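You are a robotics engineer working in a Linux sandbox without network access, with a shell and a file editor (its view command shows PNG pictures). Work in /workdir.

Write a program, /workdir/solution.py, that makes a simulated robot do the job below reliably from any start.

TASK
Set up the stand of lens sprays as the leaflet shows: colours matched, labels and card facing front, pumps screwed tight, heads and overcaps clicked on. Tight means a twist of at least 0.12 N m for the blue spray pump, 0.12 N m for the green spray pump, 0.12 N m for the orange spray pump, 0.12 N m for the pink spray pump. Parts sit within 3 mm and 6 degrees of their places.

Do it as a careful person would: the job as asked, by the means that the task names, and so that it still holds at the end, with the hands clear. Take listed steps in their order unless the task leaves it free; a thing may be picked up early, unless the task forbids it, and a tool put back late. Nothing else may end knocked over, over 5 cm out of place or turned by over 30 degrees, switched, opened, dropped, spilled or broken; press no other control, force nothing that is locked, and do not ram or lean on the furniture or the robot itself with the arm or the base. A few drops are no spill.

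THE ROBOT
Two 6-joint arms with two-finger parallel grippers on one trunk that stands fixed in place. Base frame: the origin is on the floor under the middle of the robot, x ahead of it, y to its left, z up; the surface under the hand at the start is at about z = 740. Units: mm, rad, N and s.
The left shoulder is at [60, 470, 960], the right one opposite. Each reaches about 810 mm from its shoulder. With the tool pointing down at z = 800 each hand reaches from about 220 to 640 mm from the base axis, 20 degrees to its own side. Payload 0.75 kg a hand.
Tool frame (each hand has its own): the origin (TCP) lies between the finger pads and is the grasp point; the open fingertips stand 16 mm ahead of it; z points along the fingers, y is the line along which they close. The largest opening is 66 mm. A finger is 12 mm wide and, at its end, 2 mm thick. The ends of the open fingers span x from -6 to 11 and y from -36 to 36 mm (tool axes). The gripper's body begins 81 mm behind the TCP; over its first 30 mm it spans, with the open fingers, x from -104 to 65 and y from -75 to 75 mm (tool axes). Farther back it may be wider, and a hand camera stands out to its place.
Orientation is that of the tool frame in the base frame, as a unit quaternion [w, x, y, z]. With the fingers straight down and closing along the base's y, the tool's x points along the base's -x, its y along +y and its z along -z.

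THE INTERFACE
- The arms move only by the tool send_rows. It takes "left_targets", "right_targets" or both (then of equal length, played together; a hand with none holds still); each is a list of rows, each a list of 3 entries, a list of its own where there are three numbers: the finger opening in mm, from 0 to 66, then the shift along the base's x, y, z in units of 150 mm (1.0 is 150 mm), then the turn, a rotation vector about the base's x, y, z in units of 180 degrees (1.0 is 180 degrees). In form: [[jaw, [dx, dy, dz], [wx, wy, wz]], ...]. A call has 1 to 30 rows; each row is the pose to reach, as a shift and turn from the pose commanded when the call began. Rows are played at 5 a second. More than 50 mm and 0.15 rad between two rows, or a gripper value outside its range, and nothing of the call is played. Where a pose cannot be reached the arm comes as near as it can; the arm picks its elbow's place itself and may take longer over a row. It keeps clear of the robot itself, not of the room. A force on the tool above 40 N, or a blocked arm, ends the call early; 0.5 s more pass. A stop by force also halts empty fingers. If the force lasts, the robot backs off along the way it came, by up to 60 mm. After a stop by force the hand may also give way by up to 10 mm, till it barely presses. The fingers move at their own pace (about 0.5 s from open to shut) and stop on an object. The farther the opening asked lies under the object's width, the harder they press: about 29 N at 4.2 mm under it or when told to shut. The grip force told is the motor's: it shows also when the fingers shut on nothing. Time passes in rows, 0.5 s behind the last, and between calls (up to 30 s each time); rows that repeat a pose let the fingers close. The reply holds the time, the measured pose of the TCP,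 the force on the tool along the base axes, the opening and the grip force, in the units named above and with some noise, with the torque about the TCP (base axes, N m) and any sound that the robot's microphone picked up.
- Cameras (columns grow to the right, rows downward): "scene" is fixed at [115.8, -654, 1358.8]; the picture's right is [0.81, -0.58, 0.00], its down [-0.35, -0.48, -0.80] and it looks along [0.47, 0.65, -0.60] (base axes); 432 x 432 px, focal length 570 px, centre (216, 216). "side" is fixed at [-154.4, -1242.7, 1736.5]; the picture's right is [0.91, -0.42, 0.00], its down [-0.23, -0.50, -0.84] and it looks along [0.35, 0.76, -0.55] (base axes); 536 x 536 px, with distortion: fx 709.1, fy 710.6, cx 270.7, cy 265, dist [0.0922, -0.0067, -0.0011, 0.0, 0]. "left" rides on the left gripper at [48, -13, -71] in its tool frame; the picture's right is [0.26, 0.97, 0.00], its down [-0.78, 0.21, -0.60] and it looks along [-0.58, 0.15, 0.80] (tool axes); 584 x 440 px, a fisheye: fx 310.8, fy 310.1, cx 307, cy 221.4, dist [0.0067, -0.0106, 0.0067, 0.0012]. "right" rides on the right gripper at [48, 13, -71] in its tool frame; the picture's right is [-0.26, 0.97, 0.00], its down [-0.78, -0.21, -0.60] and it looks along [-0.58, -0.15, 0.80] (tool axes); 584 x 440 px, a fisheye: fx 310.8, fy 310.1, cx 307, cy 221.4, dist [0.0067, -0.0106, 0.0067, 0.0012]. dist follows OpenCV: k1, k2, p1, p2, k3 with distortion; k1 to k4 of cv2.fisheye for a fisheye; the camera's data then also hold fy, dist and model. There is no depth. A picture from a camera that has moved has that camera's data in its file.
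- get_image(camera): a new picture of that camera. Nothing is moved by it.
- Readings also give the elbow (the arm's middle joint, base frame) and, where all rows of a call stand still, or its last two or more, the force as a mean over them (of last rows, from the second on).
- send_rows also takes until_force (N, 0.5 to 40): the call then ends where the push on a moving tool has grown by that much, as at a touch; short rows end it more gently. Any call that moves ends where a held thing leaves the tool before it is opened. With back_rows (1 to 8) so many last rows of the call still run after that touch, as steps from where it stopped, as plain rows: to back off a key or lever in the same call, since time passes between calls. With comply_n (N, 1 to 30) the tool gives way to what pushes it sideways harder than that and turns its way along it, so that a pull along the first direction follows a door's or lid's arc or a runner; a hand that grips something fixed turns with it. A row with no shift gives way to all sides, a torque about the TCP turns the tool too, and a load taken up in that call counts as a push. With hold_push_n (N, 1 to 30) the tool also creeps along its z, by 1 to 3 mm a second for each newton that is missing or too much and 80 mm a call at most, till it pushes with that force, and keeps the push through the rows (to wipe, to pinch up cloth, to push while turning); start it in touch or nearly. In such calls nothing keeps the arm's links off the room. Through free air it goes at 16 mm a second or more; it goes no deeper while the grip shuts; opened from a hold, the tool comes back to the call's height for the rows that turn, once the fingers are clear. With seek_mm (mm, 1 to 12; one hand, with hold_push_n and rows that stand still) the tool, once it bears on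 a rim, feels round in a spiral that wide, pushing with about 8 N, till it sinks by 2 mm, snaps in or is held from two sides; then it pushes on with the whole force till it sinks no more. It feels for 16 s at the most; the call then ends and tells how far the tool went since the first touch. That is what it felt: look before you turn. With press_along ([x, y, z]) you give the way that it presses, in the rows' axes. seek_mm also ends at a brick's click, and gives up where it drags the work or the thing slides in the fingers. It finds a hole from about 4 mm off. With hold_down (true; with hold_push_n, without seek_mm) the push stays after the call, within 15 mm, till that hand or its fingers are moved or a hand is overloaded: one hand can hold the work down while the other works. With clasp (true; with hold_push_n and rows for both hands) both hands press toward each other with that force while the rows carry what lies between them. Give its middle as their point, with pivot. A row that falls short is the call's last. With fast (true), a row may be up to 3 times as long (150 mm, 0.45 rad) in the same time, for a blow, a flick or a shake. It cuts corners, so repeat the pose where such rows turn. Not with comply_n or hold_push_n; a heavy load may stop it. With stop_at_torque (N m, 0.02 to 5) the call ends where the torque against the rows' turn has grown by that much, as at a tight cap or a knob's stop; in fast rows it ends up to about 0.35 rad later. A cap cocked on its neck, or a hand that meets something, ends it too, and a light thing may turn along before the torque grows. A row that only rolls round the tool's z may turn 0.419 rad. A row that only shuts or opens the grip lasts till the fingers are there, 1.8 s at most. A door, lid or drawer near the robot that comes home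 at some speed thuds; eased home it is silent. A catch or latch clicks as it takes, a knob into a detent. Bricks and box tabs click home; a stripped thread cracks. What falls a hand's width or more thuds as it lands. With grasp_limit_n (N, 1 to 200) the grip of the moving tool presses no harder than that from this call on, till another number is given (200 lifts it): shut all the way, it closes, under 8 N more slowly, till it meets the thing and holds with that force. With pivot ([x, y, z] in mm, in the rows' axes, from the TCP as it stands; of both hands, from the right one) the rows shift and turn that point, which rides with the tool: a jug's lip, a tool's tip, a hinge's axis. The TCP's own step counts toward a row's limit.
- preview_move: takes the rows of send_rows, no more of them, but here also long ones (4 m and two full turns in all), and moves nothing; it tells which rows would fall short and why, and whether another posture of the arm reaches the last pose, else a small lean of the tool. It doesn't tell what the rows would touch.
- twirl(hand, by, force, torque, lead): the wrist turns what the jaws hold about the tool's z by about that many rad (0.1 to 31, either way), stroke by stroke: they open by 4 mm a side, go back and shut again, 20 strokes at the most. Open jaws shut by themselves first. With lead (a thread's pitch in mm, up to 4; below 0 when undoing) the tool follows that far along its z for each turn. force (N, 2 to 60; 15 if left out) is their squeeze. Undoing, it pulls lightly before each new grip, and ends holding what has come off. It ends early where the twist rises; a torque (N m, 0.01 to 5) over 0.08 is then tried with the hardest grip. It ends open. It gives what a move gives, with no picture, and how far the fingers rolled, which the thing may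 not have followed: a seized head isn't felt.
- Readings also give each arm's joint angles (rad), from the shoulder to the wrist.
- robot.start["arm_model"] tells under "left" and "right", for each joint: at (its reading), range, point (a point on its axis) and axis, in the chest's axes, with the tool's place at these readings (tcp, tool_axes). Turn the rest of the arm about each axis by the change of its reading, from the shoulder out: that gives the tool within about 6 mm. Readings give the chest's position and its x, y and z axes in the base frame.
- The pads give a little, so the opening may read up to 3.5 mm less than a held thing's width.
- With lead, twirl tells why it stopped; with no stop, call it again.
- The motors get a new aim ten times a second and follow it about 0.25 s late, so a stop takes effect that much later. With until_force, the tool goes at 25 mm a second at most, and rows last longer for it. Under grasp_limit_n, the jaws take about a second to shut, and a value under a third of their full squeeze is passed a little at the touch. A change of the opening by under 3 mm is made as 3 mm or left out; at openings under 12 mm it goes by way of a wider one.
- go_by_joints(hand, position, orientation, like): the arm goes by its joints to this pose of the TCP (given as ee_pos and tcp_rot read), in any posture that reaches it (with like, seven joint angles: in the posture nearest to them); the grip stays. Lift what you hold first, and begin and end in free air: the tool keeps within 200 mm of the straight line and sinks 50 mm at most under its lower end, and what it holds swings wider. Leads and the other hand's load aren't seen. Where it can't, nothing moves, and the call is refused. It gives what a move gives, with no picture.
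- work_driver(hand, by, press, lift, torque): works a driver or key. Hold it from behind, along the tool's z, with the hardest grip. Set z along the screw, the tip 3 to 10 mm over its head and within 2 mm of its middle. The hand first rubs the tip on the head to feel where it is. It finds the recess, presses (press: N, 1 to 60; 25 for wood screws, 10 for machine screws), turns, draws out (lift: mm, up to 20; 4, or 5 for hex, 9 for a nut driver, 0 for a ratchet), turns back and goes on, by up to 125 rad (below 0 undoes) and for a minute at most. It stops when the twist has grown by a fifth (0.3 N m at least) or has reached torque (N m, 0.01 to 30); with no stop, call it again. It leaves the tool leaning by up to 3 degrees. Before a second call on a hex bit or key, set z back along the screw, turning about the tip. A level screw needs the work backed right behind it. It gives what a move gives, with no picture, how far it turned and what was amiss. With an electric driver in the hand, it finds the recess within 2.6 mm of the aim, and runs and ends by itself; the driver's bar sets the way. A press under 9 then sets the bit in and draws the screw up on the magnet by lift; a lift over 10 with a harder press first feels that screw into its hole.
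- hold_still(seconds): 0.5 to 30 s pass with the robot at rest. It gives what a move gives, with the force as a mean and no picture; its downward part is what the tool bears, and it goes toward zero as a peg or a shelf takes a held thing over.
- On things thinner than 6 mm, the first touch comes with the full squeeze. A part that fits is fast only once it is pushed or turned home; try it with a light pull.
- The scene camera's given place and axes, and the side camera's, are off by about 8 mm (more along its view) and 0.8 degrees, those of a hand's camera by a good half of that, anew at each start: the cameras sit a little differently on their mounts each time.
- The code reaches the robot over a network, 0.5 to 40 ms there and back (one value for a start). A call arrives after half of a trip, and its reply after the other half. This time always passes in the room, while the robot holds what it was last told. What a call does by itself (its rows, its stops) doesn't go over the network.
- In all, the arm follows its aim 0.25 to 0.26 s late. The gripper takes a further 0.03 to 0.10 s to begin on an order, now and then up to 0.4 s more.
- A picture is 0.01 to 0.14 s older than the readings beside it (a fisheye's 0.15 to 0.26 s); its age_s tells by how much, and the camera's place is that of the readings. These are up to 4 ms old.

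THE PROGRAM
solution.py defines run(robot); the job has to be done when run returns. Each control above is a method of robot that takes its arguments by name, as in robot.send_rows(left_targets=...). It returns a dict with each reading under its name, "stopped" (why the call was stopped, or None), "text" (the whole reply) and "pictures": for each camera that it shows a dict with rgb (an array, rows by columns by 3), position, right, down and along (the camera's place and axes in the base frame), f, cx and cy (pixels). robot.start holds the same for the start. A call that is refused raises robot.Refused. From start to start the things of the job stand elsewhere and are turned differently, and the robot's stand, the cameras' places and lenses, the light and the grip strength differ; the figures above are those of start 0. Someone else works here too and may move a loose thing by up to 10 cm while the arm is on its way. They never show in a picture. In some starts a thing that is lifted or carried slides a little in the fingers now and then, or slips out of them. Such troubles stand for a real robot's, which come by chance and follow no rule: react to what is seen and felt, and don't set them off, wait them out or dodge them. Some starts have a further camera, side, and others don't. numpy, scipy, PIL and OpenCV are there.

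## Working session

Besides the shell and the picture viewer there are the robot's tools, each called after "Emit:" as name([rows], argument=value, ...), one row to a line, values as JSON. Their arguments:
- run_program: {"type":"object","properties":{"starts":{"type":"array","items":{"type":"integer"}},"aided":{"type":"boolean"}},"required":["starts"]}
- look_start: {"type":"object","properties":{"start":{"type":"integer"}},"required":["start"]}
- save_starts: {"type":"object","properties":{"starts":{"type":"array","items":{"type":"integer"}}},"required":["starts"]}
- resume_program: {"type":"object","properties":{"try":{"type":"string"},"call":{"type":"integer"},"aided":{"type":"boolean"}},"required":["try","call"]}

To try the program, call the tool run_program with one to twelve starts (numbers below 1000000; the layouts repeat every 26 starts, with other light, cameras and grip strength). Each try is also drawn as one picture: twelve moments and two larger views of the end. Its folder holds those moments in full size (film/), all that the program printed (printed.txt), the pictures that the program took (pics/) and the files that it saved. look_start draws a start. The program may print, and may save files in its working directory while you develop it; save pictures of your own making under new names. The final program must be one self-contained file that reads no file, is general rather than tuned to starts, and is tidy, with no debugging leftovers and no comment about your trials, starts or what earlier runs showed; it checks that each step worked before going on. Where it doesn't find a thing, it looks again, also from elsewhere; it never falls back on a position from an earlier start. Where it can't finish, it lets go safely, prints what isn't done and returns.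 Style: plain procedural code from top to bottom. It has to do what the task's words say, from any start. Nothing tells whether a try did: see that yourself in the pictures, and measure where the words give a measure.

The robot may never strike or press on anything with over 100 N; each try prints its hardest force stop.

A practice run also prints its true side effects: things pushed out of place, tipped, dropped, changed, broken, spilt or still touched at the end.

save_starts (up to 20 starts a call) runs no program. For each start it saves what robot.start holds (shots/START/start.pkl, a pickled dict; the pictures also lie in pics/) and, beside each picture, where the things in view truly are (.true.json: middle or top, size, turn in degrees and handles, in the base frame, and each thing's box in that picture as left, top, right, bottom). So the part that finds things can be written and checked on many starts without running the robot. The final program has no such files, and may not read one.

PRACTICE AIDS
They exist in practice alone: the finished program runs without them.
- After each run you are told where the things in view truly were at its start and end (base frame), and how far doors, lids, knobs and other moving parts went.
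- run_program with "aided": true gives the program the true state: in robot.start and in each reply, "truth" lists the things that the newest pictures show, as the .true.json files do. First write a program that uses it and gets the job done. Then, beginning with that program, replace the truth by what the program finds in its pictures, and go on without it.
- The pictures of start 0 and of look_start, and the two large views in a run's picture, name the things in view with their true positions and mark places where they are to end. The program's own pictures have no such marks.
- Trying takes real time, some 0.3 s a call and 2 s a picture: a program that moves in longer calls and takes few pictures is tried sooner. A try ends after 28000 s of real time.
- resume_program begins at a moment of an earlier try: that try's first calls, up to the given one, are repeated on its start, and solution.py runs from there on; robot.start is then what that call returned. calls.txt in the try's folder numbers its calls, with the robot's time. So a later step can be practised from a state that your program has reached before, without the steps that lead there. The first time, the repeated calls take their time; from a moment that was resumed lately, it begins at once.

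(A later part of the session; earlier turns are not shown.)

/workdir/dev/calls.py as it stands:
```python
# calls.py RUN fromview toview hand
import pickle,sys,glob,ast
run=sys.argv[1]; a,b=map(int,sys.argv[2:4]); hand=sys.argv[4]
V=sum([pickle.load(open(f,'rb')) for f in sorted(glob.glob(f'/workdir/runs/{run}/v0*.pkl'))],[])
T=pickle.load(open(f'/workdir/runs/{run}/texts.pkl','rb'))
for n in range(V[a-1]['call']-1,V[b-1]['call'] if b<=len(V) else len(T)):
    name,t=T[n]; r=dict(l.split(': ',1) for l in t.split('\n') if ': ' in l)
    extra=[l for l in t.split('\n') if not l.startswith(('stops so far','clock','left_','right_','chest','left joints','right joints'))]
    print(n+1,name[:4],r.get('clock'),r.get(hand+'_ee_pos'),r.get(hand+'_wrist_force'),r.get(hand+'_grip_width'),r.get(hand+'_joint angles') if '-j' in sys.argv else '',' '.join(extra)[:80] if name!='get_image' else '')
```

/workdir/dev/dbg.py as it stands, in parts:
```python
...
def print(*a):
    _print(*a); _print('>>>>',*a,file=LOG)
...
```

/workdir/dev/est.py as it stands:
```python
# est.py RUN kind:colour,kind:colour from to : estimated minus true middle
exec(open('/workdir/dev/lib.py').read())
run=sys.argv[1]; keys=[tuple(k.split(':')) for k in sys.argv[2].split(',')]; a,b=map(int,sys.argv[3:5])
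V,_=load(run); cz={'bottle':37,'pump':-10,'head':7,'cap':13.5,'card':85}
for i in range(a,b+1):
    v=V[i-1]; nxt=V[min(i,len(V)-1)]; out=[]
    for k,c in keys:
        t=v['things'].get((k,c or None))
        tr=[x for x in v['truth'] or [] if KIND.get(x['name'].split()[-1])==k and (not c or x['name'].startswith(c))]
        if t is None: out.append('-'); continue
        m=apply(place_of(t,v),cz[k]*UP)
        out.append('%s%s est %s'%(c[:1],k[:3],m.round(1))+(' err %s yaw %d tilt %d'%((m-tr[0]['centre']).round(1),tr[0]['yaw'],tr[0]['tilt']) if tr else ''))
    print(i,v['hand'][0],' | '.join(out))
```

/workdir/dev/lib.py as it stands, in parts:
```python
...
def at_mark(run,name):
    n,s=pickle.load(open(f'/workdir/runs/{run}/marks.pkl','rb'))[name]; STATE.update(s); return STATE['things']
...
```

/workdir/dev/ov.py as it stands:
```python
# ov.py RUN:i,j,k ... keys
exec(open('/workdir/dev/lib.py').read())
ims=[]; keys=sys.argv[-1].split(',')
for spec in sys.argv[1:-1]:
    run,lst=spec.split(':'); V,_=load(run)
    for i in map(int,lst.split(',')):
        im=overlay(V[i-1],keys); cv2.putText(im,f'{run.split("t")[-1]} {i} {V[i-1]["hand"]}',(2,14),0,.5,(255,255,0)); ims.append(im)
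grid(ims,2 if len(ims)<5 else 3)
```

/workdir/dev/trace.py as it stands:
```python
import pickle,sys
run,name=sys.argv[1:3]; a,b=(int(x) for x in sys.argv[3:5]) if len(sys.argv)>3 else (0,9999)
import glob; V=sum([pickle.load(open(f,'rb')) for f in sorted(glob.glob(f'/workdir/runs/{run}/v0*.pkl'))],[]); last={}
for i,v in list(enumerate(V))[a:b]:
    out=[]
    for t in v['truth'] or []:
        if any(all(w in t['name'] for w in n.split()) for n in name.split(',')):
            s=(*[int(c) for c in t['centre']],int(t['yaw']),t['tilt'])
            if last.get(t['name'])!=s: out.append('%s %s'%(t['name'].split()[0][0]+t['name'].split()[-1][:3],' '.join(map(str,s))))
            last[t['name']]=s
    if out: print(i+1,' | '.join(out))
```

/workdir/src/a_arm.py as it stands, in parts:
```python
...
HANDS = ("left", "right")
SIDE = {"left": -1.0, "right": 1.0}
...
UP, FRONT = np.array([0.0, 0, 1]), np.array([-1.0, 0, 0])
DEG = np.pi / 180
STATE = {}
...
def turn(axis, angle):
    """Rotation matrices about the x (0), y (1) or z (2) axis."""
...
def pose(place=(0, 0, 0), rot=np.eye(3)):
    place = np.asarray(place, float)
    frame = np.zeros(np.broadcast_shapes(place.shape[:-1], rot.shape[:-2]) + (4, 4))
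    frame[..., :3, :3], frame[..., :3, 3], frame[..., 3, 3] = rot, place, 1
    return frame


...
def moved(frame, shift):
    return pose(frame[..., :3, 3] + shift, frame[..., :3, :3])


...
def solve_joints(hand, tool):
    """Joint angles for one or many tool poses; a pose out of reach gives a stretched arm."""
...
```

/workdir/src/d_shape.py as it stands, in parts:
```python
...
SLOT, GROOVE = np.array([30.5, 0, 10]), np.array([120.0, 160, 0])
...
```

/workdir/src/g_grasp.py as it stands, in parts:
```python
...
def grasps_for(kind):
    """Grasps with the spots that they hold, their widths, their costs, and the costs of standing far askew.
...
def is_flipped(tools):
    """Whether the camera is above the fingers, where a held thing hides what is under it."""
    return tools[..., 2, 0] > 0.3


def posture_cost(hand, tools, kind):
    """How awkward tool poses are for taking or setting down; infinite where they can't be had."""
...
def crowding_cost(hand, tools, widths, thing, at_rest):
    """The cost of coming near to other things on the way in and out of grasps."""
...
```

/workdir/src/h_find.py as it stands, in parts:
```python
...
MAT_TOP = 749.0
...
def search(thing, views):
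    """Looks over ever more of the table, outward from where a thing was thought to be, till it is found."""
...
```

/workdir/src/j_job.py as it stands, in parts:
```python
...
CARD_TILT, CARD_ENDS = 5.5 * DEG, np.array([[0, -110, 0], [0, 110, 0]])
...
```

View /tmp/m.png

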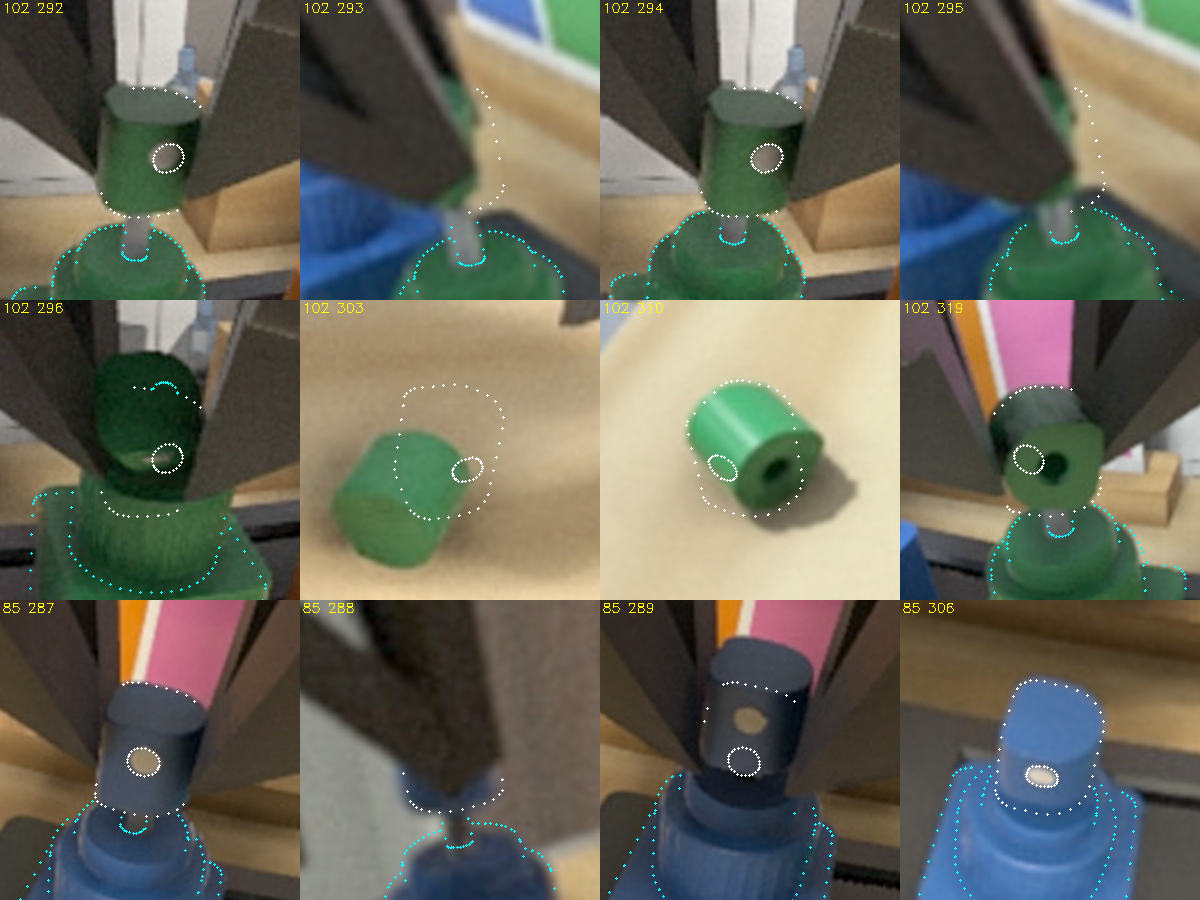

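```bash
cd /workdir; cat dev/hs.py; python3 dev/hs.py head 026 | cut -c1-260
```

```text
import sys,glob,re
for run in sys.argv[2:]:
  for d in sorted(glob.glob(f'/workdir/runs/{run}_*')):
    cur=None; out={}
    for l in open(d+'/log.txt'):
        m=re.search(r'MARK (\w+?)_(\w+)',l)
        if m and m[1] not in('held','screw'): cur=m[2] if m[1]==sys.argv[1] else None
        if not cur: continue
        o=out.setdefault(cur,[])
        f=lambda s:[float(x) for x in s.split()]
        if m:=re.search(r'MISS \w+ \w+ \[(.*?)\] (\S+)',l): v=f(m[1]); o.append('m%.1f@%.1f'%((v[0]**2+v[1]**2)**.5,float(m[2])))
        elif m:=re.search(r'(DOWN|PRESSED) \w+ \w+ \[(.*?)\]',l): v=f(m[2]); o.append(m[1][0]+'%.1f@%.1f'%((v[0]**2+v[1]**2)**.5,v[2]))
        elif m:=re.search(r'RUB (\d+)',l): o.append('RUB'+m[1])
        elif 'snap' in l: o.append('SNAP')
        elif ' TOP ' in l: o.append('TOP')
        elif '>>>>' in l: o.append('!!')
    for c,o in out.items(): print(d.split('t')[-1],c[0],' '.join(o)[:200])
100 b m0.8@9.5 D0.2@5.3 SNAP
100 g m0.5@8.7 D0.3@4.0 SNAP
100 o m2.1@7.1 m0.3@8.6 D2.6@4.0 SNAP
100 p m0.8@10.6 D0.5@4.9 SNAP
102 b m3.8@11.5 m1.6@9.8 m1.7@9.8 m2.4@7.8 m0.3@8.2 D2.0@6.7 RUB23 D1.6@6.7 m1.7@8.8 m1.3@8.5 SNAP
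102 g m0.6@8.8 D0.9@5.5 !! !! m1.5@8.9 D0.8@5.0 !! m1.1@11.9 D1.6@1.6 P1.5@1.3 !! !! !! !! !!
102 o m0.2@6.8 D0.2@5.1 SNAP
102 p m0.7@9.0 D1.5@6.6 RUB23 D0.9@6.3 m0.6@9.6 D0.2@5.6 RUB10 D0.9@3.5 SNAP
67 b m0.2@6.8 D0.3@5.8 RUB9 D0.3@3.5 SNAP
67 g m0.7@7.4 D2.4@6.8 RUB23 D1.8@6.7 m1.1@9.7 D0.4@6.3 RUB3 D0.4@4.5 SNAP
67 o m1.1@6.8 D1.4@5.5 SNAP
67 p m0.3@10.6 D1.3@5.2 SNAP
79 b m0.1@6.7 D0.3@5.0 SNAP
79 g m0.8@8.4 D0.4@5.0 SNAP
79 o m1.5@11.1 m1.5@9.4 D0.7@5.2 SNAP
79 p m0.2@9.2 D0.8@4.4 SNAP
81 b m0.9@7.5 D0.4@5.1 SNAP
81 o m0.5@8.7 D0.5@4.4 SNAP
81 p m1.3@9.5 D2.5@7.3 RUB23 D1.8@7.0 m0.3@6.3 D0.3@4.9 SNAP
84 b m1.9@12.2 m2.3@7.3 m1.1@10.1 D0.7@5.9 RUB17 D0.0@4.5 SNAP
84 g m0.4@6.9 D1.0@4.9 SNAP
84 o m1.4@9.4 D0.0@4.1 SNAP
84 p m1.1@12.1 D0.4@5.8 RUB8 D1.3@3.7 SNAP
85 b m0.2@9.9 D0.1@5.4 !! TOP TOP TOP !! TOP TOP TOP !! TOP SNAP
85 g m0.4@10.2 D0.1@5.7 RUB13 D0.7@3.4 SNAP
85 o m0.4@6.3 D0.3@4.8 SNAP
85 p m0.5@9.6 D0.2@5.3 SNAP
91 b m0.7@8.9 D0.5@4.3 SNAP
91 g !! m0.6@9.3 D1.0@6.7 RUB6 D0.8@4.3 SNAP
91 o m0.6@8.3 D0.7@4.5 SNAP
91 p m1.5@7.5 m0.3@7.8 D0.6@5.1 SNAP
92 b m1.0@8.8 D0.4@5.1 SNAP
92 g m0.2@6.8 D0.4@5.3 SNAP
92 o m0.9@8.5 D0.9@5.2 SNAP
92 p m1.5@9.1 D1.1@4.1 SNAP
94 b m0.4@6.4 D0.7@3.2 SNAP
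94 g m0.3@9.0 D0.2@6.1 RUB11 D0.1@4.4 SNAP
94 o m0.4@9.2 D6.7@6.8 RUB23 D3.5@7.3 m1.5@10.6 m1.0@7.3 D0.4@5.8 RUB10 D0.4@4.1 SNAP
94 p m1.8@11.1 m1.2@10.1 D0.6@4.8 SNAP
95 b m0.9@8.9 D0.9@5.1 SNAP
95 g m0.6@9.1 D0.7@4.5 SNAP
95 o m0.5@10.1 D0.6@5.6 P2.8@5.8 m2.2@8.8 m0.5@6.8 D1.8@5.5 RUB23 !! m0.8@6.9 D1.0@5.5 P0.5@4.9 m1.8@5.3 D2.5@5.1 RUB1 D2.5@3.4 SNAP
95 p m0.5@7.9 D1.0@3.7 SNAP
```

```bash
cd /workdir; cat > /tmp/pr.py <<'E'
import sys,glob,re
for d in sorted(glob.glob('/workdir/runs/026_*')):
    o=[];on=False
    for l in open(d+'/log.txt'):
        f=lambda s:[float(x) for x in s.replace(',',' ').split()]
        if m:=re.search(r'DOWN (\w+) (\w+) \[(.*?)\]',l): on=m[2]==sys.argv[1]; head='\n%s %s @%.1f'%(d.split('t')[-1],m[1][0],f(m[3])[2])
        elif ' TOP ' in l: head='\n    TOP'
        elif on and (m:=re.search(r'press \[(.*?)\] \[(.*?)\]',l)):
            o.append(head); head=''; o.append('%.0f:%.1f'%(f(m[2])[2],-f(m[1])[2]))
        elif on and 'snap' in l: o.append('SNAP')
        elif 'MARK '+('cap' if sys.argv[1]=='head' else 'card') in l: on=False
    print(' '.join(x for x in o if x),end='')
E
python3 /tmp/pr.py head | cut -c1-110; echo; grep -c "left the tool\|slipped out" runs/02[2-6]*/log.txt | grep -v ":0"; grep -i -h "slip\|slid" runs/026*/printed.txt | head
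```

```text
100 b @5.3 9:1.1 13:1.7 15:3.1 18:3.5 SNAP 22:6.5 
100 g @4.0 12:1.4 SNAP 13:4.1 
100 o @4.0 10:1.0 13:1.4 17:2.6 18:3.1 SNAP 20:6.2 
100 p @4.9 10:0.6 14:2.4 SNAP 14:5.6SNAP 
102 g @5.5 11:0.1 15:0.2 17:0.3 21:0.7 24:1.1 23:15.0 
102 g @5.0 9:-0.2 15:-0.1 16:0.3 20:0.3 22:0.5 21:9.5 26:9.7 
102 g @1.6 12:0.5 15:0.7 17:0.8 21:0.9 24:0.9 32:1.2 
102 o @5.1 7:1.1 11:2.8 SNAP 14:5.6 
102 p @3.5 17:1.5 19:1.8 SNAP 19:4.7
67 b @3.5 15:1.0 SNAP 16:3.8 
67 g @4.5 11:1.9 SNAP 13:5.2 
67 o @5.5 8:1.9 11:2.3 14:4.0 18:4.3 SNAP 20:7.0 
67 p @5.2 7:1.6 11:2.7 14:3.7 17:4.1 SNAP 18:6.6
79 b @5.0 10:1.2 14:2.5 SNAP 14:5.6 
79 g @5.0 11:1.1 13:2.1 18:2.8 SNAP 18:5.3 
79 o @5.2 11:2.0 SNAP 14:4.3 
79 p @4.4 11:1.7 14:3.0 SNAP 18:5.7
81 b @5.1 9:1.0 12:2.8 SNAP 14:6.0 
81 o @4.4 13:1.9 15:2.9 SNAP 17:5.2 
81 p @4.9 13:1.9 16:2.8 SNAP 19:5.5
84 b @4.5 13:1.0 13:1.2 17:1.7 SNAP 19:5.0 
84 g @4.9 8:1.0 12:1.5 16:2.5 17:2.9 SNAP 21:5.7 
84 o @4.1 8:1.6 11:1.7 SNAP 13:4.7 
84 p @3.7 16:2.2 SNAP 16:5.2
85 b @5.4 10:0.6 15:1.8 18:1.9 21:2.3 20:7.7 22:10.0 26:10.3 
    TOP 3:2.3 8:2.5 12:2.8 17:2.9 20:2.9 22:3.0 26:3.0 31:3.0 33:3.1 
    TOP 6:2.4 9:2.5 17:2.7 18:2.8 21:2.9 25:2.9 30:2.9 30:3.0 33:3.0 
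    TOP 4:2.6 8:2.9 12:3.1 16:3.2 19:3.3 24:3.3 28:3.4 30:3.5 32:3.5 
    TOP 5:3.1 8:3.3 12:3.5 19:3.9 21:3.9 23:3.9 27:4.0 31:4.0 32:4.0 
    TOP 5:2.3 9:2.6 15:2.7 18:2.7 20:2.8 28:3.0 28:3.0 30:3.1 31:3.1 32:3.2 
    TOP 4:3.6 8:3.9 12:4.0 17:4.1 20:4.0 23:4.0 30:4.1 30:4.1 31:4.1 32:4.2 32:4.2 
    TOP 6:1.6 10:1.8 14:1.8 18:1.8 22:1.9 28:2.0 27:2.0 31:2.2 31:2.3 SNAP 29:3.5 
85 g @3.4 18:1.3 SNAP 17:4.3 
85 o @4.8 12:1.5 16:2.0 20:2.6 SNAP 20:5.5 
85 p @5.3 11:0.8 14:2.1 17:2.6 20:3.3 SNAP 20:10.4
91 b @4.3 13:1.1 17:2.1 19:2.7 22:3.6 SNAP 20:9.3 
91 g @4.3 15:1.0 17:2.2 SNAP 19:5.1 
91 o @4.5 12:1.2 SNAP 15:5.3 
91 p @5.1 9:0.7 14:1.9 SNAP 15:5.7
92 b @5.1 10:0.6 15:2.0 17:2.4 SNAP 19:5.4 
92 g @5.3 9:0.9 13:2.0 15:2.9 SNAP 19:5.8 
92 o @5.2 8:1.1 12:2.0 16:3.0 SNAP 18:5.7 
92 p @4.1 11:1.8 15:3.1 SNAP 15:5.7
94 b @3.2 15:1.1 SNAP 15:4.1 
94 g @4.4 12:0.2 15:1.2 20:2.1 22:2.3 SNAP 23:5.2 
94 o @4.1 16:1.6 SNAP 16:4.0 
94 p @4.8 10:0.6 13:2.3 SNAP 15:5.4
95 b @5.1 15:1.4 17:1.7 SNAP 19:4.6 
95 g @4.5 13:0.7 15:2.2 SNAP 17:4.7 
95 o @5.6 10:0.8 13:0.7 18:0.7 21:0.7 26:0.8 
95 o @5.5 9:0.1 13:0.1 18:0.1 22:0.1 25:0.2 30:0.7 
95 o @3.4 12:0.4 17:1.9 19:2.5 SNAP 21:5.2 
95 p @3.7 14:1.5 SNAP 14:4.6

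runs/024_start32/log.txt:2
runs/025_start67/log.txt:2
runs/026_start89/log.txt:2
```

```bash
cd /workdir; sed -n 135,230p runs/026_start89/log.txt | grep -v "  lift \|rest fit stand\|corner \|held fit card" | cut -c1-210 | head -40; echo; sed -n 80,125p runs/026_start100/log.txt | grep -v "  lift \|rest fit stand\|card \[" | cut -c1-170; python3 dev/trace.py 026_start89 "pink bottle" 70 92;  python3 dev/trace.py 026_start100 "orange bottle" 1 110
```

```text
  71 width 1.9
  71 MARK card_left 267
  71 PLAN card ([('right', (-60), [([91.0, 50.0], '', 3.1), ([91.0, 50.0], '', 2.0)])], 0)
  74     desc (1.5)0.0/3.0 [-2.32  0.42] -1.3  
  74 width 1.9 30.6
  74 MARK card_right 281
  75 inspect pink bottle [685.93 184.03 769.9 ] [-0.24 -0.97 -0.  ] 1.0 [-0.24 -0.97 -0.  ] ((0.8719927720957135), (0.0))
  76 inspect pink bottle [685.51 184.   769.05] [-0.25 -0.97 -0.  ] 1.0 [-0.25 -0.97 -0.  ] ((0.8124822227177321), (0.0))
  76 rest fit pink bottle 0.61 [ 0.06 -0.02 -0.08] 0.09
  76 PLAN pink bottle ([('left', (70.5), [([-45.0, 45.0], '', 3.8), ([-120.0, 45.0], '', 3.0)])], 0)
  77 rest fit pink bottle 0.6 [-0.89 -0.73  0.58] 0.75
  78 rest fit pink bottle 0.68 [-0.59  1.39 -0.06] -0.73
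  79 rest fit pink bottle 0.68 [-0.12 -0.06 -0.34] -0.3
  79     desc (0.9)4.0/4.3 (0.9)0.0/-0.5 (0.6)3.0/0.9 (0.3)2.1/3.4 [0.45 0.02] -1.3  
  79 width 16.0 18.6
  79   SAID stopped in row 1 (left hand): the held thing left the tool; the commanded pose is now the measured one
>>>> pink bottle: the left arm was stopped: stopped in row 1 (left hand): the held thing left the tool; the commanded pose is now the measured one
  79 TROUBLE bring_forward 310
>>>> pink bottle: the pink bottle is not found
  91 TROUBLE bring_forward 341
>>>> pink bottle: the pink bottle is not found
 102 TROUBLE bring_forward 372
 103 MARK brought 374
 103 PLAN card ([('left', (60), [([-90.0, 59.0], '', 3.0), ([-86.0, 60.0], '', 2.0)])], 0)
 106     desc (2.6)3.5/3.2 (2.5)0.0/1.4 (0.2)0.9/0.8 [-0.48  0.51] 0.1  
 106 width 1.9 31.0
 106 MARK card_left 390
 108 rest fit holder 0.43 [-1.37  3.62 -3.35] 0.12
 108 rest fit holder 0.43 [-0.23  0.35 -0.14] -0.08
 108 MARK card_over 400
 120  SINK
 126 card fit [0.57 0.51 0.16 0.5 ]
 126 MISS card 0.57 [ 1.94 20.82] [ 4.91 -0.    1.25]
 126 MARK returned 438
 127 inspect pink bottle [665.15 132.93 756.64] [-0.  0. -1.] 0.0 [-0.93  0.36  0.  ] ((0.0), (0.0))
 127 inspect pink bottle [665.15 132.93 756.64] [-0.  0. -1.] 0.0 [-0.93  0.36  0.  ] ((0.0), (0.0))
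 127 inspect pink bottle [665.15 132.93 756.64] [-0.  0. -1.] 0.0 [-0.93  0.36  0.  ] ((0.0), (0.0))
 127 inspect pink bottle [665.15 132.93 756.64] [-0.  0. -1.] 0.0 [-0.93  0.36  0.  ] ((0.0), (0.0))
 127 inspect pink bottle [665.15 132.93 756.64] [-0.  0. -1.] 0.0 [-0.93  0.36  0.  ] ((0.0), (0.0))
 127 rest fit pink bottle 0.4 [-1.74 -0.37  0.37] -2.16

  54 rest fit green bottle 0.65 [-1.69 -0.22  0.2 ] -0.41
  54 rest fit green bottle 0.65 [-0.81  0.04  0.39] -0.33
  55 RESULT green bottle [-1.69 -0.23  0.2 ] -0.41 [0.65 0.56]
  55 MARK bottle_orange 186
  57 inspect orange bottle [677.44 151.48 773.81] [ 1.   -0.04 -0.  ] 1.0 [-1.    0.04  0.  ] ((0.0), (0.0))
  58 inspect orange bottle [677.54 151.44 773.85] [ 1.   -0.04 -0.  ] 1.0 [-1.    0.04  0.  ] ((0.0), (0.0))
  58 rest fit orange bottle 0.46 [ 0.23 -2.81 -1.53] -0.13
>>>> orange bottle: no way is found to move the orange bottle
  58 TROUBLE stand_bottle 200
>>>> orange bottle: the orange bottle is not found
  66 TROUBLE stand_bottle 225
  69 inspect orange bottle [676.52 148.81 774.  ] [ 1.   -0.03  0.  ] 1.0 [-1.    0.03 -0.  ] ((0.0), (0.0))
  70 inspect orange bottle [676.91 148.66 772.98] [0.04 1.   0.  ] 1.0 [-1.    0.04 -0.  ] ((0.0), (0.0))
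  70 rest fit orange bottle 0.41 [ 0.02 -0.01 -0.11] 0.09
>>>> orange bottle: no way is found to move the orange bottle
  70 TROUBLE stand_bottle 236
>>>> orange bottle: the orange bottle is not found
  79 TROUBLE stand_bottle 267
  80 MARK bottle_pink 269
  80 PLAN pink bottle ([('right', (50.0), [([51.0, 60.0], '', 0.0), ([-0.0, 60.0], '', 0.0)])], 0)
  81 rest fit pink bottle 0.49 [-0.    1.06 -0.04] 0.61
  82 rest fit pink bottle 0.65 [-0.59  0.04 -0.07] -0.23
  83 rest fit pink bottle 0.63 [ 0.05 -0.18  0.15] -0.12
  83     desc (1.3)2.5/2.0 (0.9)0.0/-0.3 (1.2)0.0/0.1 (0.3)2.7/0.4 (1.4)0.0/1.5 (1.2)0.0/1.1 (1.1)0.0/-1.0 [-0.25  0.43] 0.8  
  83 width 33.1 17.5
  84 held fit pink bottle [0.57] [ 0.62 -0.39 -1.31] [ 0.47 -0.26  0.17]
  85 held fit pink bottle [0.5  0.49] [ 0.06  0.04 -0.21] [-0.02 -1.14  0.05]
  86 WATCHED True
  87 held fit pink bottle [0.53] [-0.    0.5   0.14] [-0.04  0.19  0.06]
  88   side 0.62 [ 0.67  0.33 -0.22] angle 68.2 error [ 0.54 -0.06 -0.48]
71 pbot 683 174 777 164 0
80 pbot 660 116 760 162 90
2 obot 675 150 777 -92 0
107 obot 675 154 816 -91 1
108 obot 334 -7 814 151 1
109 obot 331 -7 786 151 0
```

```bash
cd /workdir; python3 dev/calls.py 026_start89 79 80 left | cut -c1-170; python3 dev/ov.py 026_start89:79,81,82,127,172,173 bottle,holder; sed -n 262,275p runs/026_start89/log.txt | cut -c1-170;  head -12 runs/026_start100/log.txt | cut -c1-170; python3 dev/est.py 026_start100 bottle:orange 22 58
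```

```text
296 get_ None None None None  
297 send 403.3 [679.4, 180.9, 830.1] [-8.5, 3.2, 3.1] 30.0  
298 send 404.2 [679.0, 181.0, 825.8] [-7.6, 3.6, 3.1] 30.0  
299 send 405.0 [679.2, 180.7, 826.3] [-10.1, 3.9, 2.4] 30.0  
300 send 405.7 [679.3, 180.0, 825.4] [-2.6, 0.8, 2.8] 30.0  
301 send 406.4 [678.9, 180.4, 822.0] [-9.0, 2.3, 3.4] 30.0  
302 send 408.9 [678.8, 179.9, 821.7] [-6.8, 2.8, 4.4] 16.0  
303 send 410.6 [678.9, 179.0, 823.9] [12.1, -4.0, -5.4] 16.0  
304 send 411.6 [678.5, 179.3, 827.5] [12.7, -5.0, -6.5] 16.0  
305 send 412.6 [677.4, 178.9, 833.0] [15.0, -5.4, -5.8] 16.0  
306 send 413.5 [676.5, 179.3, 835.0] [3.8, -1.4, -6.4] 16.0  
307 send 414.4 [679.0, 178.9, 841.5] [9.3, -2.8, -5.6] 16.0  
308 send 415.4 [678.4, 179.0, 848.9] [1.6, -0.7, -5.5] 10.3  
309 send 416.4 [678.5, 178.0, 851.5] [0.0, -0.4, -0.5] 0.0  stopped in row 1 (left hand): the held thing left the tool; the commanded pose i
310 go_b 417.2 [677.5, 177.7, 850.9] [-6.4, 1.8, -0.5] 0.0  
311 send 419.3 [630.9, 199.3, 1016.8] [12.5, -4.2, 0.0] 0.0  
312 send 422.1 [414.4, 67.5, 966.5] [5.5, -6.8, -2.1] 0.0  
313 get_ None None None None  
>>>> pink bottle: the pink bottle is not found
 171 TROUBLE bring_forward 609
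 172 rest fit stand 0.56 [ 0.46  0.5  -2.07] 0.05
 173 inspect pink bottle [654.03 132.58 756.24] [-0. -0. -1.] -0.0 [-0.44  0.9  -0.  ] ((0.0), (0.0))
 173 inspect pink bottle [654.03 132.58 756.24] [-0. -0. -1.] -0.0 [-0.44  0.9  -0.  ] ((0.0), (0.0))
 173 inspect pink bottle [654.03 132.58 756.24] [-0. -0. -1.] -0.0 [-0.44  0.9  -0.  ] ((0.0), (0.0))
 173 inspect pink bottle [654.03 132.58 756.24] [-0. -0. -1.] -0.0 [-0.44  0.9  -0.  ] ((0.0), (0.0))
 173 inspect pink bottle [654.03 132.58 756.24] [-0. -0. -1.] -0.0 [-0.44  0.9  -0.  ] ((0.0), (0.0))
 173 rest fit pink bottle 0.26 [-0.45  0.94 -0.24] -1.51
>>>> pink bottle: no way is found to take it from behind the card
 173 TROUBLE bring_forward 614
 174 rest fit stand 0.49 [ 1.05 -0.14  0.11] -0.04
>>>> pink bottle: the pink bottle is not found
 183 TROUBLE bring_forward 646
  25 inspect orange bottle [757.87 -35.75 759.54] [-0. -0. -1.] 0.0 [-0.92 -0.39  0.  ] ((0.0), (0.0))
  25 inspect orange bottle [757.87 -35.75 759.54] [-0. -0. -1.] 0.0 [-0.92 -0.39  0.  ] ((0.0), (0.0))
  25 inspect orange bottle [757.87 -35.75 759.54] [-0. -0. -1.] 0.0 [-0.92 -0.39  0.  ] ((0.0), (0.0))
  25 inspect orange bottle [757.87 -35.75 759.54] [-0. -0. -1.] 0.0 [-0.92 -0.39  0.  ] ((0.0), (0.0))
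  25 inspect orange bottle [757.87 -35.75 759.54] [-0. -0. -1.] 0.0 [-0.92 -0.39  0.  ] ((0.0), (0.0))
  25 rest fit orange bottle 0.22 [ 1.03  0.65 -0.49] -0.67
  25 MARK bottle_blue 61
  25 PLAN blue bottle ([('left', (50.0), [([-66.0, 60.0], '', 0.0), ([-0.0, 60.0], '', 0.0)])], 0)
  26 rest fit blue bottle 0.69 [ 2.19 -0.6  -0.4 ] -0.92
  27 rest fit blue bottle 0.72 [-1.08  1.32  0.08] 0.99
  28 rest fit blue bottle 0.7 [-0.21 -0.24 -0.12] 0.05
  28     desc (1.8)1.9/-0.2 (1.9)2.1/3.6 (1.6)0.0/0.3 [-0.58 -0.52] 0.1  
22 r -
23 l -
24 l -
25 l -
26 l obot est [760.9 -40.8 759.1] err [  85.9 -190.8  -17.9] yaw -92 tilt 0
27 l obot est [760.9 -40.8 759.1] err [  85.9 -190.8  -17.9] yaw -92 tilt 0
28 l obot est [760.9 -40.8 759.1] err [  85.9 -190.8  -17.9] yaw -92 tilt 0
29 l obot est [760.9 -40.8 759.1] err [  85.9 -190.8  -17.9] yaw -92 tilt 0
30 l obot est [760.9 -40.8 759.1] err [  85.9 -190.8  -17.9] yaw -92 tilt 0
31 r obot est [760.9 -40.8 759.1] err [  85.9 -190.8  -17.9] yaw -92 tilt 0
32 l obot est [760.9 -40.8 759.1] err [  85.9 -190.8  -17.9] yaw -92 tilt 0
33 r obot est [760.9 -40.8 759.1] err [  85.9 -190.8  -17.9] yaw -92 tilt 0
34 l obot est [760.9 -40.8 759.1] err [  85.9 -190.8  -17.9] yaw -92 tilt 0
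35 r obot est [760.9 -40.8 759.1] err [  85.9 -190.8  -17.9] yaw -92 tilt 0
36 l obot est [760.9 -40.8 759.1] err [  85.9 -190.8  -17.9] yaw -92 tilt 0
37 r obot est [760.9 -40.8 759.1] err [  85.9 -190.8  -17.9] yaw -92 tilt 0
38 l obot est [760.9 -40.8 759.1] err [  85.9 -190.8  -17.9] yaw -92 tilt 0
39 l obot est [760.9 -40.8 759.1] err [  85.9 -190.8  -17.9] yaw -92 tilt 0
40 l obot est [760.9 -40.8 759.1] err [  85.9 -190.8  -17.9] yaw -92 tilt 0
41 l obot est [760.9 -40.8 759.1] err [  85.9 -190.8  -17.9] yaw -92 tilt 0
42 l obot est [760.9 -40.8 759.1] err [  85.9 -190.8  -17.9] yaw -92 tilt 0
43 l obot est [760.9 -40.8 759.1] err [  85.9 -190.8  -17.9] yaw -92 tilt 0
44 l obot est [760.9 -40.8 759.1] err [  85.9 -190.8  -17.9] yaw -92 tilt 0
45 l obot est [760.9 -40.8 759.1] err [  85.9 -190.8  -17.9] yaw -92 tilt 0
46 r obot est [760.9 -40.8 759.1] err [  85.9 -190.8  -17.9] yaw -92 tilt 0
47 l obot est [760.9 -40.8 759.1] err [  85.9 -190.8  -17.9] yaw -92 tilt 0
48 r obot est [760.9 -40.8 759.1] err [  85.9 -190.8  -17.9] yaw -92 tilt 0
49 l obot est [760.9 -40.8 759.1] err [  85.9 -190.8  -17.9] yaw -92 tilt 0
50 r obot est [760.9 -40.8 759.1] err [  85.9 -190.8  -17.9] yaw -92 tilt 0
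51 l obot est [760.9 -40.8 759.1] err [  85.9 -190.8  -17.9] yaw -92 tilt 0
52 r obot est [760.9 -40.8 759.1] err [  85.9 -190.8  -17.9] yaw -92 tilt 0
53 l obot est [760.9 -40.8 759.1] err [  85.9 -190.8  -17.9] yaw -92 tilt 0
54 l obot est [760.9 -40.8 759.1] err [  85.9 -190.8  -17.9] yaw -92 tilt 0
55 l obot est [760.9 -40.8 759.1] err [  85.9 -190.8  -17.9] yaw -92 tilt 0
56 r -
57 l -
58 l obot est [677.4 151.5 779.8] err [2.4 1.5 2.8] yaw -92 tilt 0
```

View /tmp/m.png

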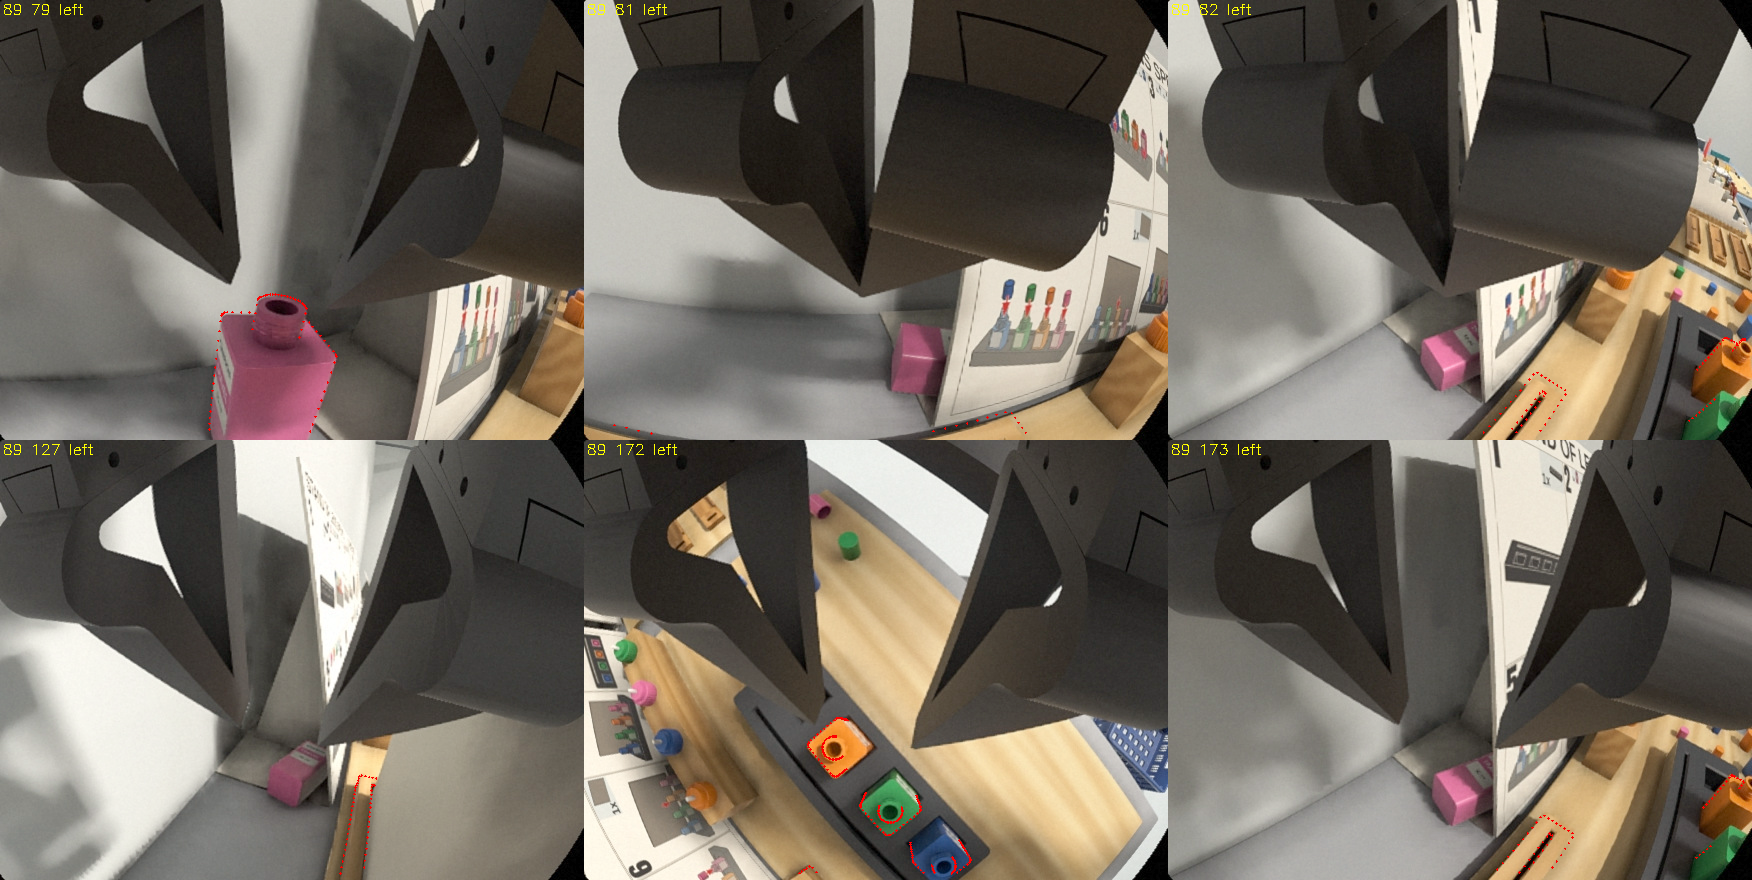

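```bash
cd /workdir; cp -r src src_026; cat > /tmp/cp.py <<'E'
exec(open('/workdir/dev/lib.py').read())
for run in ['026_start67','026_start84','026_start92','025_start71','026_start102','026_start85','025_start64']:
    T=at_mark(run,'card'); card=T['card',None]; goal=T['stand',None]['pose']@pose(SLOT)
    grasps,spots,widths,extra,jam=grasps_for('card')
    print(run,goal[:3,3])
    for hand in HANDS:
        far=SIDE[hand]; corner=np.array([0,110*far,0])
        sl=goal@pose(corner-(0,10*far,0),turn(0,-CARD_TILT*far))@pose(-corner)
        tools=goal@grasps; c=posture_cost(hand,tools,'card'); ok=np.isfinite(c)
        cr=np.full(len(c),np.inf); cr[ok]=crowding_cost(hand,tools[ok],widths[ok],card,False)
        ch=posture_cost(hand,moved(tools,50*UP),'card'); cb=posture_cost(hand,pose((420, 0, MAT_TOP + 145),goal[:3,:3])@grasps,'card')
        for k in np.argsort(c+cr+extra/2)[:6]:
            if np.isfinite(c[k]): print('  ',hand,spots[k][1],round(np.arcsin(-tools[k,2,2])/DEG),'F'*int(is_flipped(tools[k])),'cost %.1f cr %.1f high %.1f betw %.1f'%(c[k],cr[k],ch[k],cb[k]),'q',(solve_joints(hand,tools[k])-STATE['offset'][hand])[1:3],(solve_joints(hand,moved(sl@grasps[k],45*UP))-STATE['offset'][hand])[1:3])
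E
python3 /tmp/cp.py
```

```text
026_start67 [617.75 -85.31 758.24]
   right -60 30  cost 1.7 cr 0.0 high 3.0 betw 0.5 q [0.97 0.8 ] [0.96 0.56]
   right -102 30  cost 0.9 cr 0.0 high 1.3 betw 0.5 q [0.92 0.9 ] [0.88 0.71]
   right -102 35  cost 0.9 cr 0.0 high 1.7 betw 0.3 q [0.91 0.86] [0.9  0.62]
   right -102 25  cost 1.0 cr 0.0 high 1.2 betw 0.7 q [0.93 0.93] [0.87 0.78]
   right -102 40  cost 1.1 cr 0.0 high 3.2 betw 0.2 q [0.91 0.82] [0.93 0.51]
   right -102 20  cost 1.3 cr 0.0 high 1.3 betw 0.9 q [0.95 0.95] [0.87 0.83]
026_start84 [611.17 -36.48 765.35]
   left 102 10  cost 8.1 cr 0.0 high 8.7 betw 1.4 q [1.18 0.62] [1.14 0.42]
   left 102 15  cost 8.5 cr 0.0 high inf betw 1.2 q [1.16 0.59] [1.15 0.34]
   left 102 20  cost 10.3 cr 0.0 high inf betw 0.9 q [1.16 0.54] [1.12 0.34]
   left 102 10 F cost 12.0 cr 0.0 high 12.2 betw 4.4 q [1.19 0.6 ] [1.15 0.41]
   left 102 15 F cost 12.2 cr 0.0 high inf betw 4.2 q [1.18 0.58] [1.16 0.34]
   left 102 20 F cost 13.8 cr 0.0 high inf betw 3.9 q [1.17 0.54] [1.13 0.34]
   right -102 30  cost 1.3 cr 0.0 high 2.1 betw 0.5 q [0.95 0.85] [0.94 0.6 ]
   right -102 25  cost 1.3 cr 0.0 high 1.6 betw 0.7 q [0.95 0.89] [0.91 0.69]
   right -102 20  cost 1.4 cr 0.0 high 1.5 betw 0.9 q [0.97 0.92] [0.9  0.76]
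   right -102 35  cost 1.4 cr 0.0 high 3.8 betw 0.3 q [0.95 0.8 ] [0.98 0.46]
   right -102 15  cost 1.7 cr 0.0 high 1.6 betw 1.2 q [0.99 0.94] [0.9  0.82]
   right -60 30  cost 3.3 cr 0.0 high inf betw 0.5 q [1.03 0.69] [1.08 0.33]
026_start92 [611.76 -25.   761.42]
   left 102 15  cost 4.7 cr 0.0 high 5.1 betw 1.2 q [1.1  0.71] [1.06 0.51]
   left 102 20  cost 4.9 cr 0.0 high 7.9 betw 0.9 q [1.09 0.67] [1.11 0.35]
   left 102 10  cost 5.0 cr 0.0 high 4.5 betw 1.4 q [1.12 0.73] [1.04 0.59]
   left 102 25  cost 6.0 cr 0.0 high inf betw 0.7 q [1.09 0.62] [1.09 0.35]
   left 102 15 F cost 8.0 cr 0.0 high 8.2 betw 4.2 q [1.11 0.7 ] [1.06 0.51]
   left 102 20 F cost 8.2 cr 0.0 high 10.8 betw 3.9 q [1.1  0.67] [1.11 0.37]
   right -102 25  cost 1.8 cr 0.0 high 2.4 betw 0.7 q [0.98 0.82] [0.95 0.61]
   right -102 20  cost 1.9 cr 0.0 high 2.0 betw 0.9 q [1.   0.86] [0.94 0.69]
   right -102 30  cost 2.0 cr 0.0 high 4.0 betw 0.5 q [0.98 0.78] [0.99 0.49]
   right -102 15  cost 2.2 cr 0.0 high 2.0 betw 1.2 q [1.01 0.88] [0.93 0.75]
   right -102 35  cost 2.5 cr 0.0 high inf betw 0.3 q [0.98 0.72] [1.04 0.34]
   right -102 10  cost 2.6 cr 0.0 high 2.2 betw 1.4 q [1.04 0.89] [0.94 0.8 ]
025_start71 [610.05 -26.3  760.08]
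   left 102 15  cost 3.9 cr 0.0 high 3.8 betw 1.2 q [1.08 0.74] [1.03 0.56]
   left 102 20  cost 3.9 cr 0.0 high 5.3 betw 0.9 q [1.07 0.71] [1.06 0.45]
   left 102 10  cost 4.2 cr 0.0 high 3.6 betw 1.4 q [1.1  0.76] [1.02 0.64]
   left 102 25  cost 4.4 cr 0.0 high inf betw 0.7 q [1.06 0.66] [1.09 0.33]
   left 102 30  cost 7.1 cr 0.0 high inf betw 0.5 q [1.07 0.59] [1.07 0.33]
   left 102 20 F cost 7.1 cr 0.0 high 8.3 betw 3.9 q [1.08 0.7 ] [1.06 0.46]
   right -102 25  cost 1.9 cr 0.0 high 2.5 betw 0.7 q [0.99 0.82] [0.96 0.6 ]
   right -102 20  cost 2.0 cr 0.0 high 2.0 betw 0.9 q [1.   0.85] [0.94 0.69]
   right -102 30  cost 2.0 cr 0.0 high 4.0 betw 0.5 q [0.98 0.77] [0.99 0.49]
   right -102 15  cost 2.3 cr 0.0 high 2.1 betw 1.2 q [1.02 0.87] [0.94 0.75]
   right -102 35  cost 2.5 cr 0.0 high inf betw 0.3 q [0.99 0.72] [1.05 0.34]
   right -102 10  cost 2.7 cr 0.0 high 2.3 betw 1.4 q [1.04 0.88] [0.94 0.79]
026_start102 [558.27  13.9  761.45]
   left 0 30  cost 1.8 cr 0.0 high 3.5 betw 0.5 q [0.97 0.79] [1.  0.5]
   left 60 40  cost 0.6 cr 0.0 high 1.1 betw 0.2 q [0.85 0.93] [0.86 0.65]
   left 60 30  cost 0.6 cr 0.0 high 0.7 betw 0.5 q [0.85 1.03] [0.81 0.85]
   left 60 50  cost 1.5 cr 0.0 high inf betw 0.0 q [0.89 0.77] [0.99 0.34]
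   left 102 45  cost 0.2 cr 0.0 high 0.6 betw 0.1 q [0.78 1.01] [0.79 0.74]
   left 102 40  cost 0.3 cr 0.0 high 0.4 betw 0.2 q [0.78 1.06] [0.76 0.84]
   right -60 30  cost 0.6 cr 0.0 high 0.8 betw 0.5 q [0.86 1.  ] [0.84 0.8 ]
   right -60 40  cost 0.8 cr 0.0 high 1.8 betw 0.2 q [0.88 0.88] [0.93 0.54]
   right 0 30  cost 3.4 cr 0.0 high inf betw 0.5 q [1.03 0.69] [1.09 0.34]
   right -102 40  cost 0.3 cr 0.0 high 0.5 betw 0.2 q [0.79 1.05] [0.78 0.8 ]
   right -102 45  cost 0.3 cr 0.0 high 0.7 betw 0.1 q [0.8  0.99] [0.82 0.69]
   right -102 35  cost 0.3 cr 0.0 high 0.4 betw 0.3 q [0.79 1.1 ] [0.75 0.9 ]
026_start85 [558.3   22.56 761.78]
   left 0 30  cost 1.2 cr 0.0 high 1.8 betw 0.5 q [0.93 0.87] [0.93 0.63]
   left 60 40  cost 0.4 cr 0.0 high 0.7 betw 0.2 q [0.81 1.  ] [0.81 0.75]
   left 60 30  cost 0.5 cr 0.0 high 0.6 betw 0.5 q [0.81 1.09] [0.77 0.92]
   left 0 40  cost 2.7 cr 0.0 high inf betw 0.2 q [0.96 0.71] [1.04 0.34]
   left 60 50  cost 0.8 cr 0.0 high 3.3 betw 0.0 q [0.85 0.85] [0.95 0.42]
   left 102 45  cost 0.1 cr 0.0 high 0.3 betw 0.1 q [0.75 1.07] [0.74 0.83]
   right -60 30  cost 0.8 cr 0.0 high 1.2 betw 0.5 q [0.9  0.94] [0.88 0.71]
   right -60 40  cost 1.3 cr 0.0 high 4.5 betw 0.2 q [0.92 0.8 ] [1.03 0.34]
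   right -102 40  cost 0.4 cr 0.0 high 0.7 betw 0.2 q [0.82 0.99] [0.83 0.71]
   right -102 35  cost 0.4 cr 0.0 high 0.6 betw 0.3 q [0.82 1.04] [0.79 0.82]
   right -102 30  cost 0.5 cr 0.0 high 0.6 betw 0.5 q [0.82 1.09] [0.77 0.9 ]
   right -102 45  cost 0.5 cr 0.0 high 1.3 betw 0.1 q [0.83 0.92] [0.88 0.57]
025_start64 [550.72 -87.73 759.78]
   left 102 25  cost 1.1 cr 0.0 high 1.4 betw 0.7 q [0.93 0.92] [0.9  0.71]
   left 102 30  cost 1.2 cr 0.0 high 1.8 betw 0.5 q [0.93 0.87] [0.94 0.59]
   left 102 20  cost 1.2 cr 0.0 high 1.3 betw 0.9 q [0.94 0.96] [0.88 0.79]
   left 102 15  cost 1.5 cr 0.0 high 1.4 betw 1.2 q [0.96 0.99] [0.88 0.86]
   left 102 35  cost 1.5 cr 0.0 high 3.8 betw 0.3 q [0.94 0.8 ] [1.02 0.38]
   left 102 10  cost 1.8 cr 0.0 high 1.6 betw 1.4 q [0.98 1.  ] [0.88 0.91]
   right 0 40  cost 0.2 cr 0.0 high 0.4 betw 0.2 q [0.77 1.08] [0.75 0.87]
   right 0 50  cost 0.3 cr 0.0 high 1.0 betw 0.1 q [0.8  0.95] [0.84 0.65]
   right 0 30  cost 0.5 cr 0.0 high 0.5 betw 0.5 q [0.77 1.17] [0.72 1.02]
   right 0 60  cost 1.8 cr 0.0 high inf betw 3.5 q [0.86 0.76] [0.97 0.33]
   right -60 50  cost 0.0 cr 0.0 high 0.1 betw 0.0 q [0.69 1.15] [0.68 0.92]
   right -60 60  cost 0.1 cr 0.0 high 0.5 betw 0.0 q [0.72 1.03] [0.75 0.73]
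```

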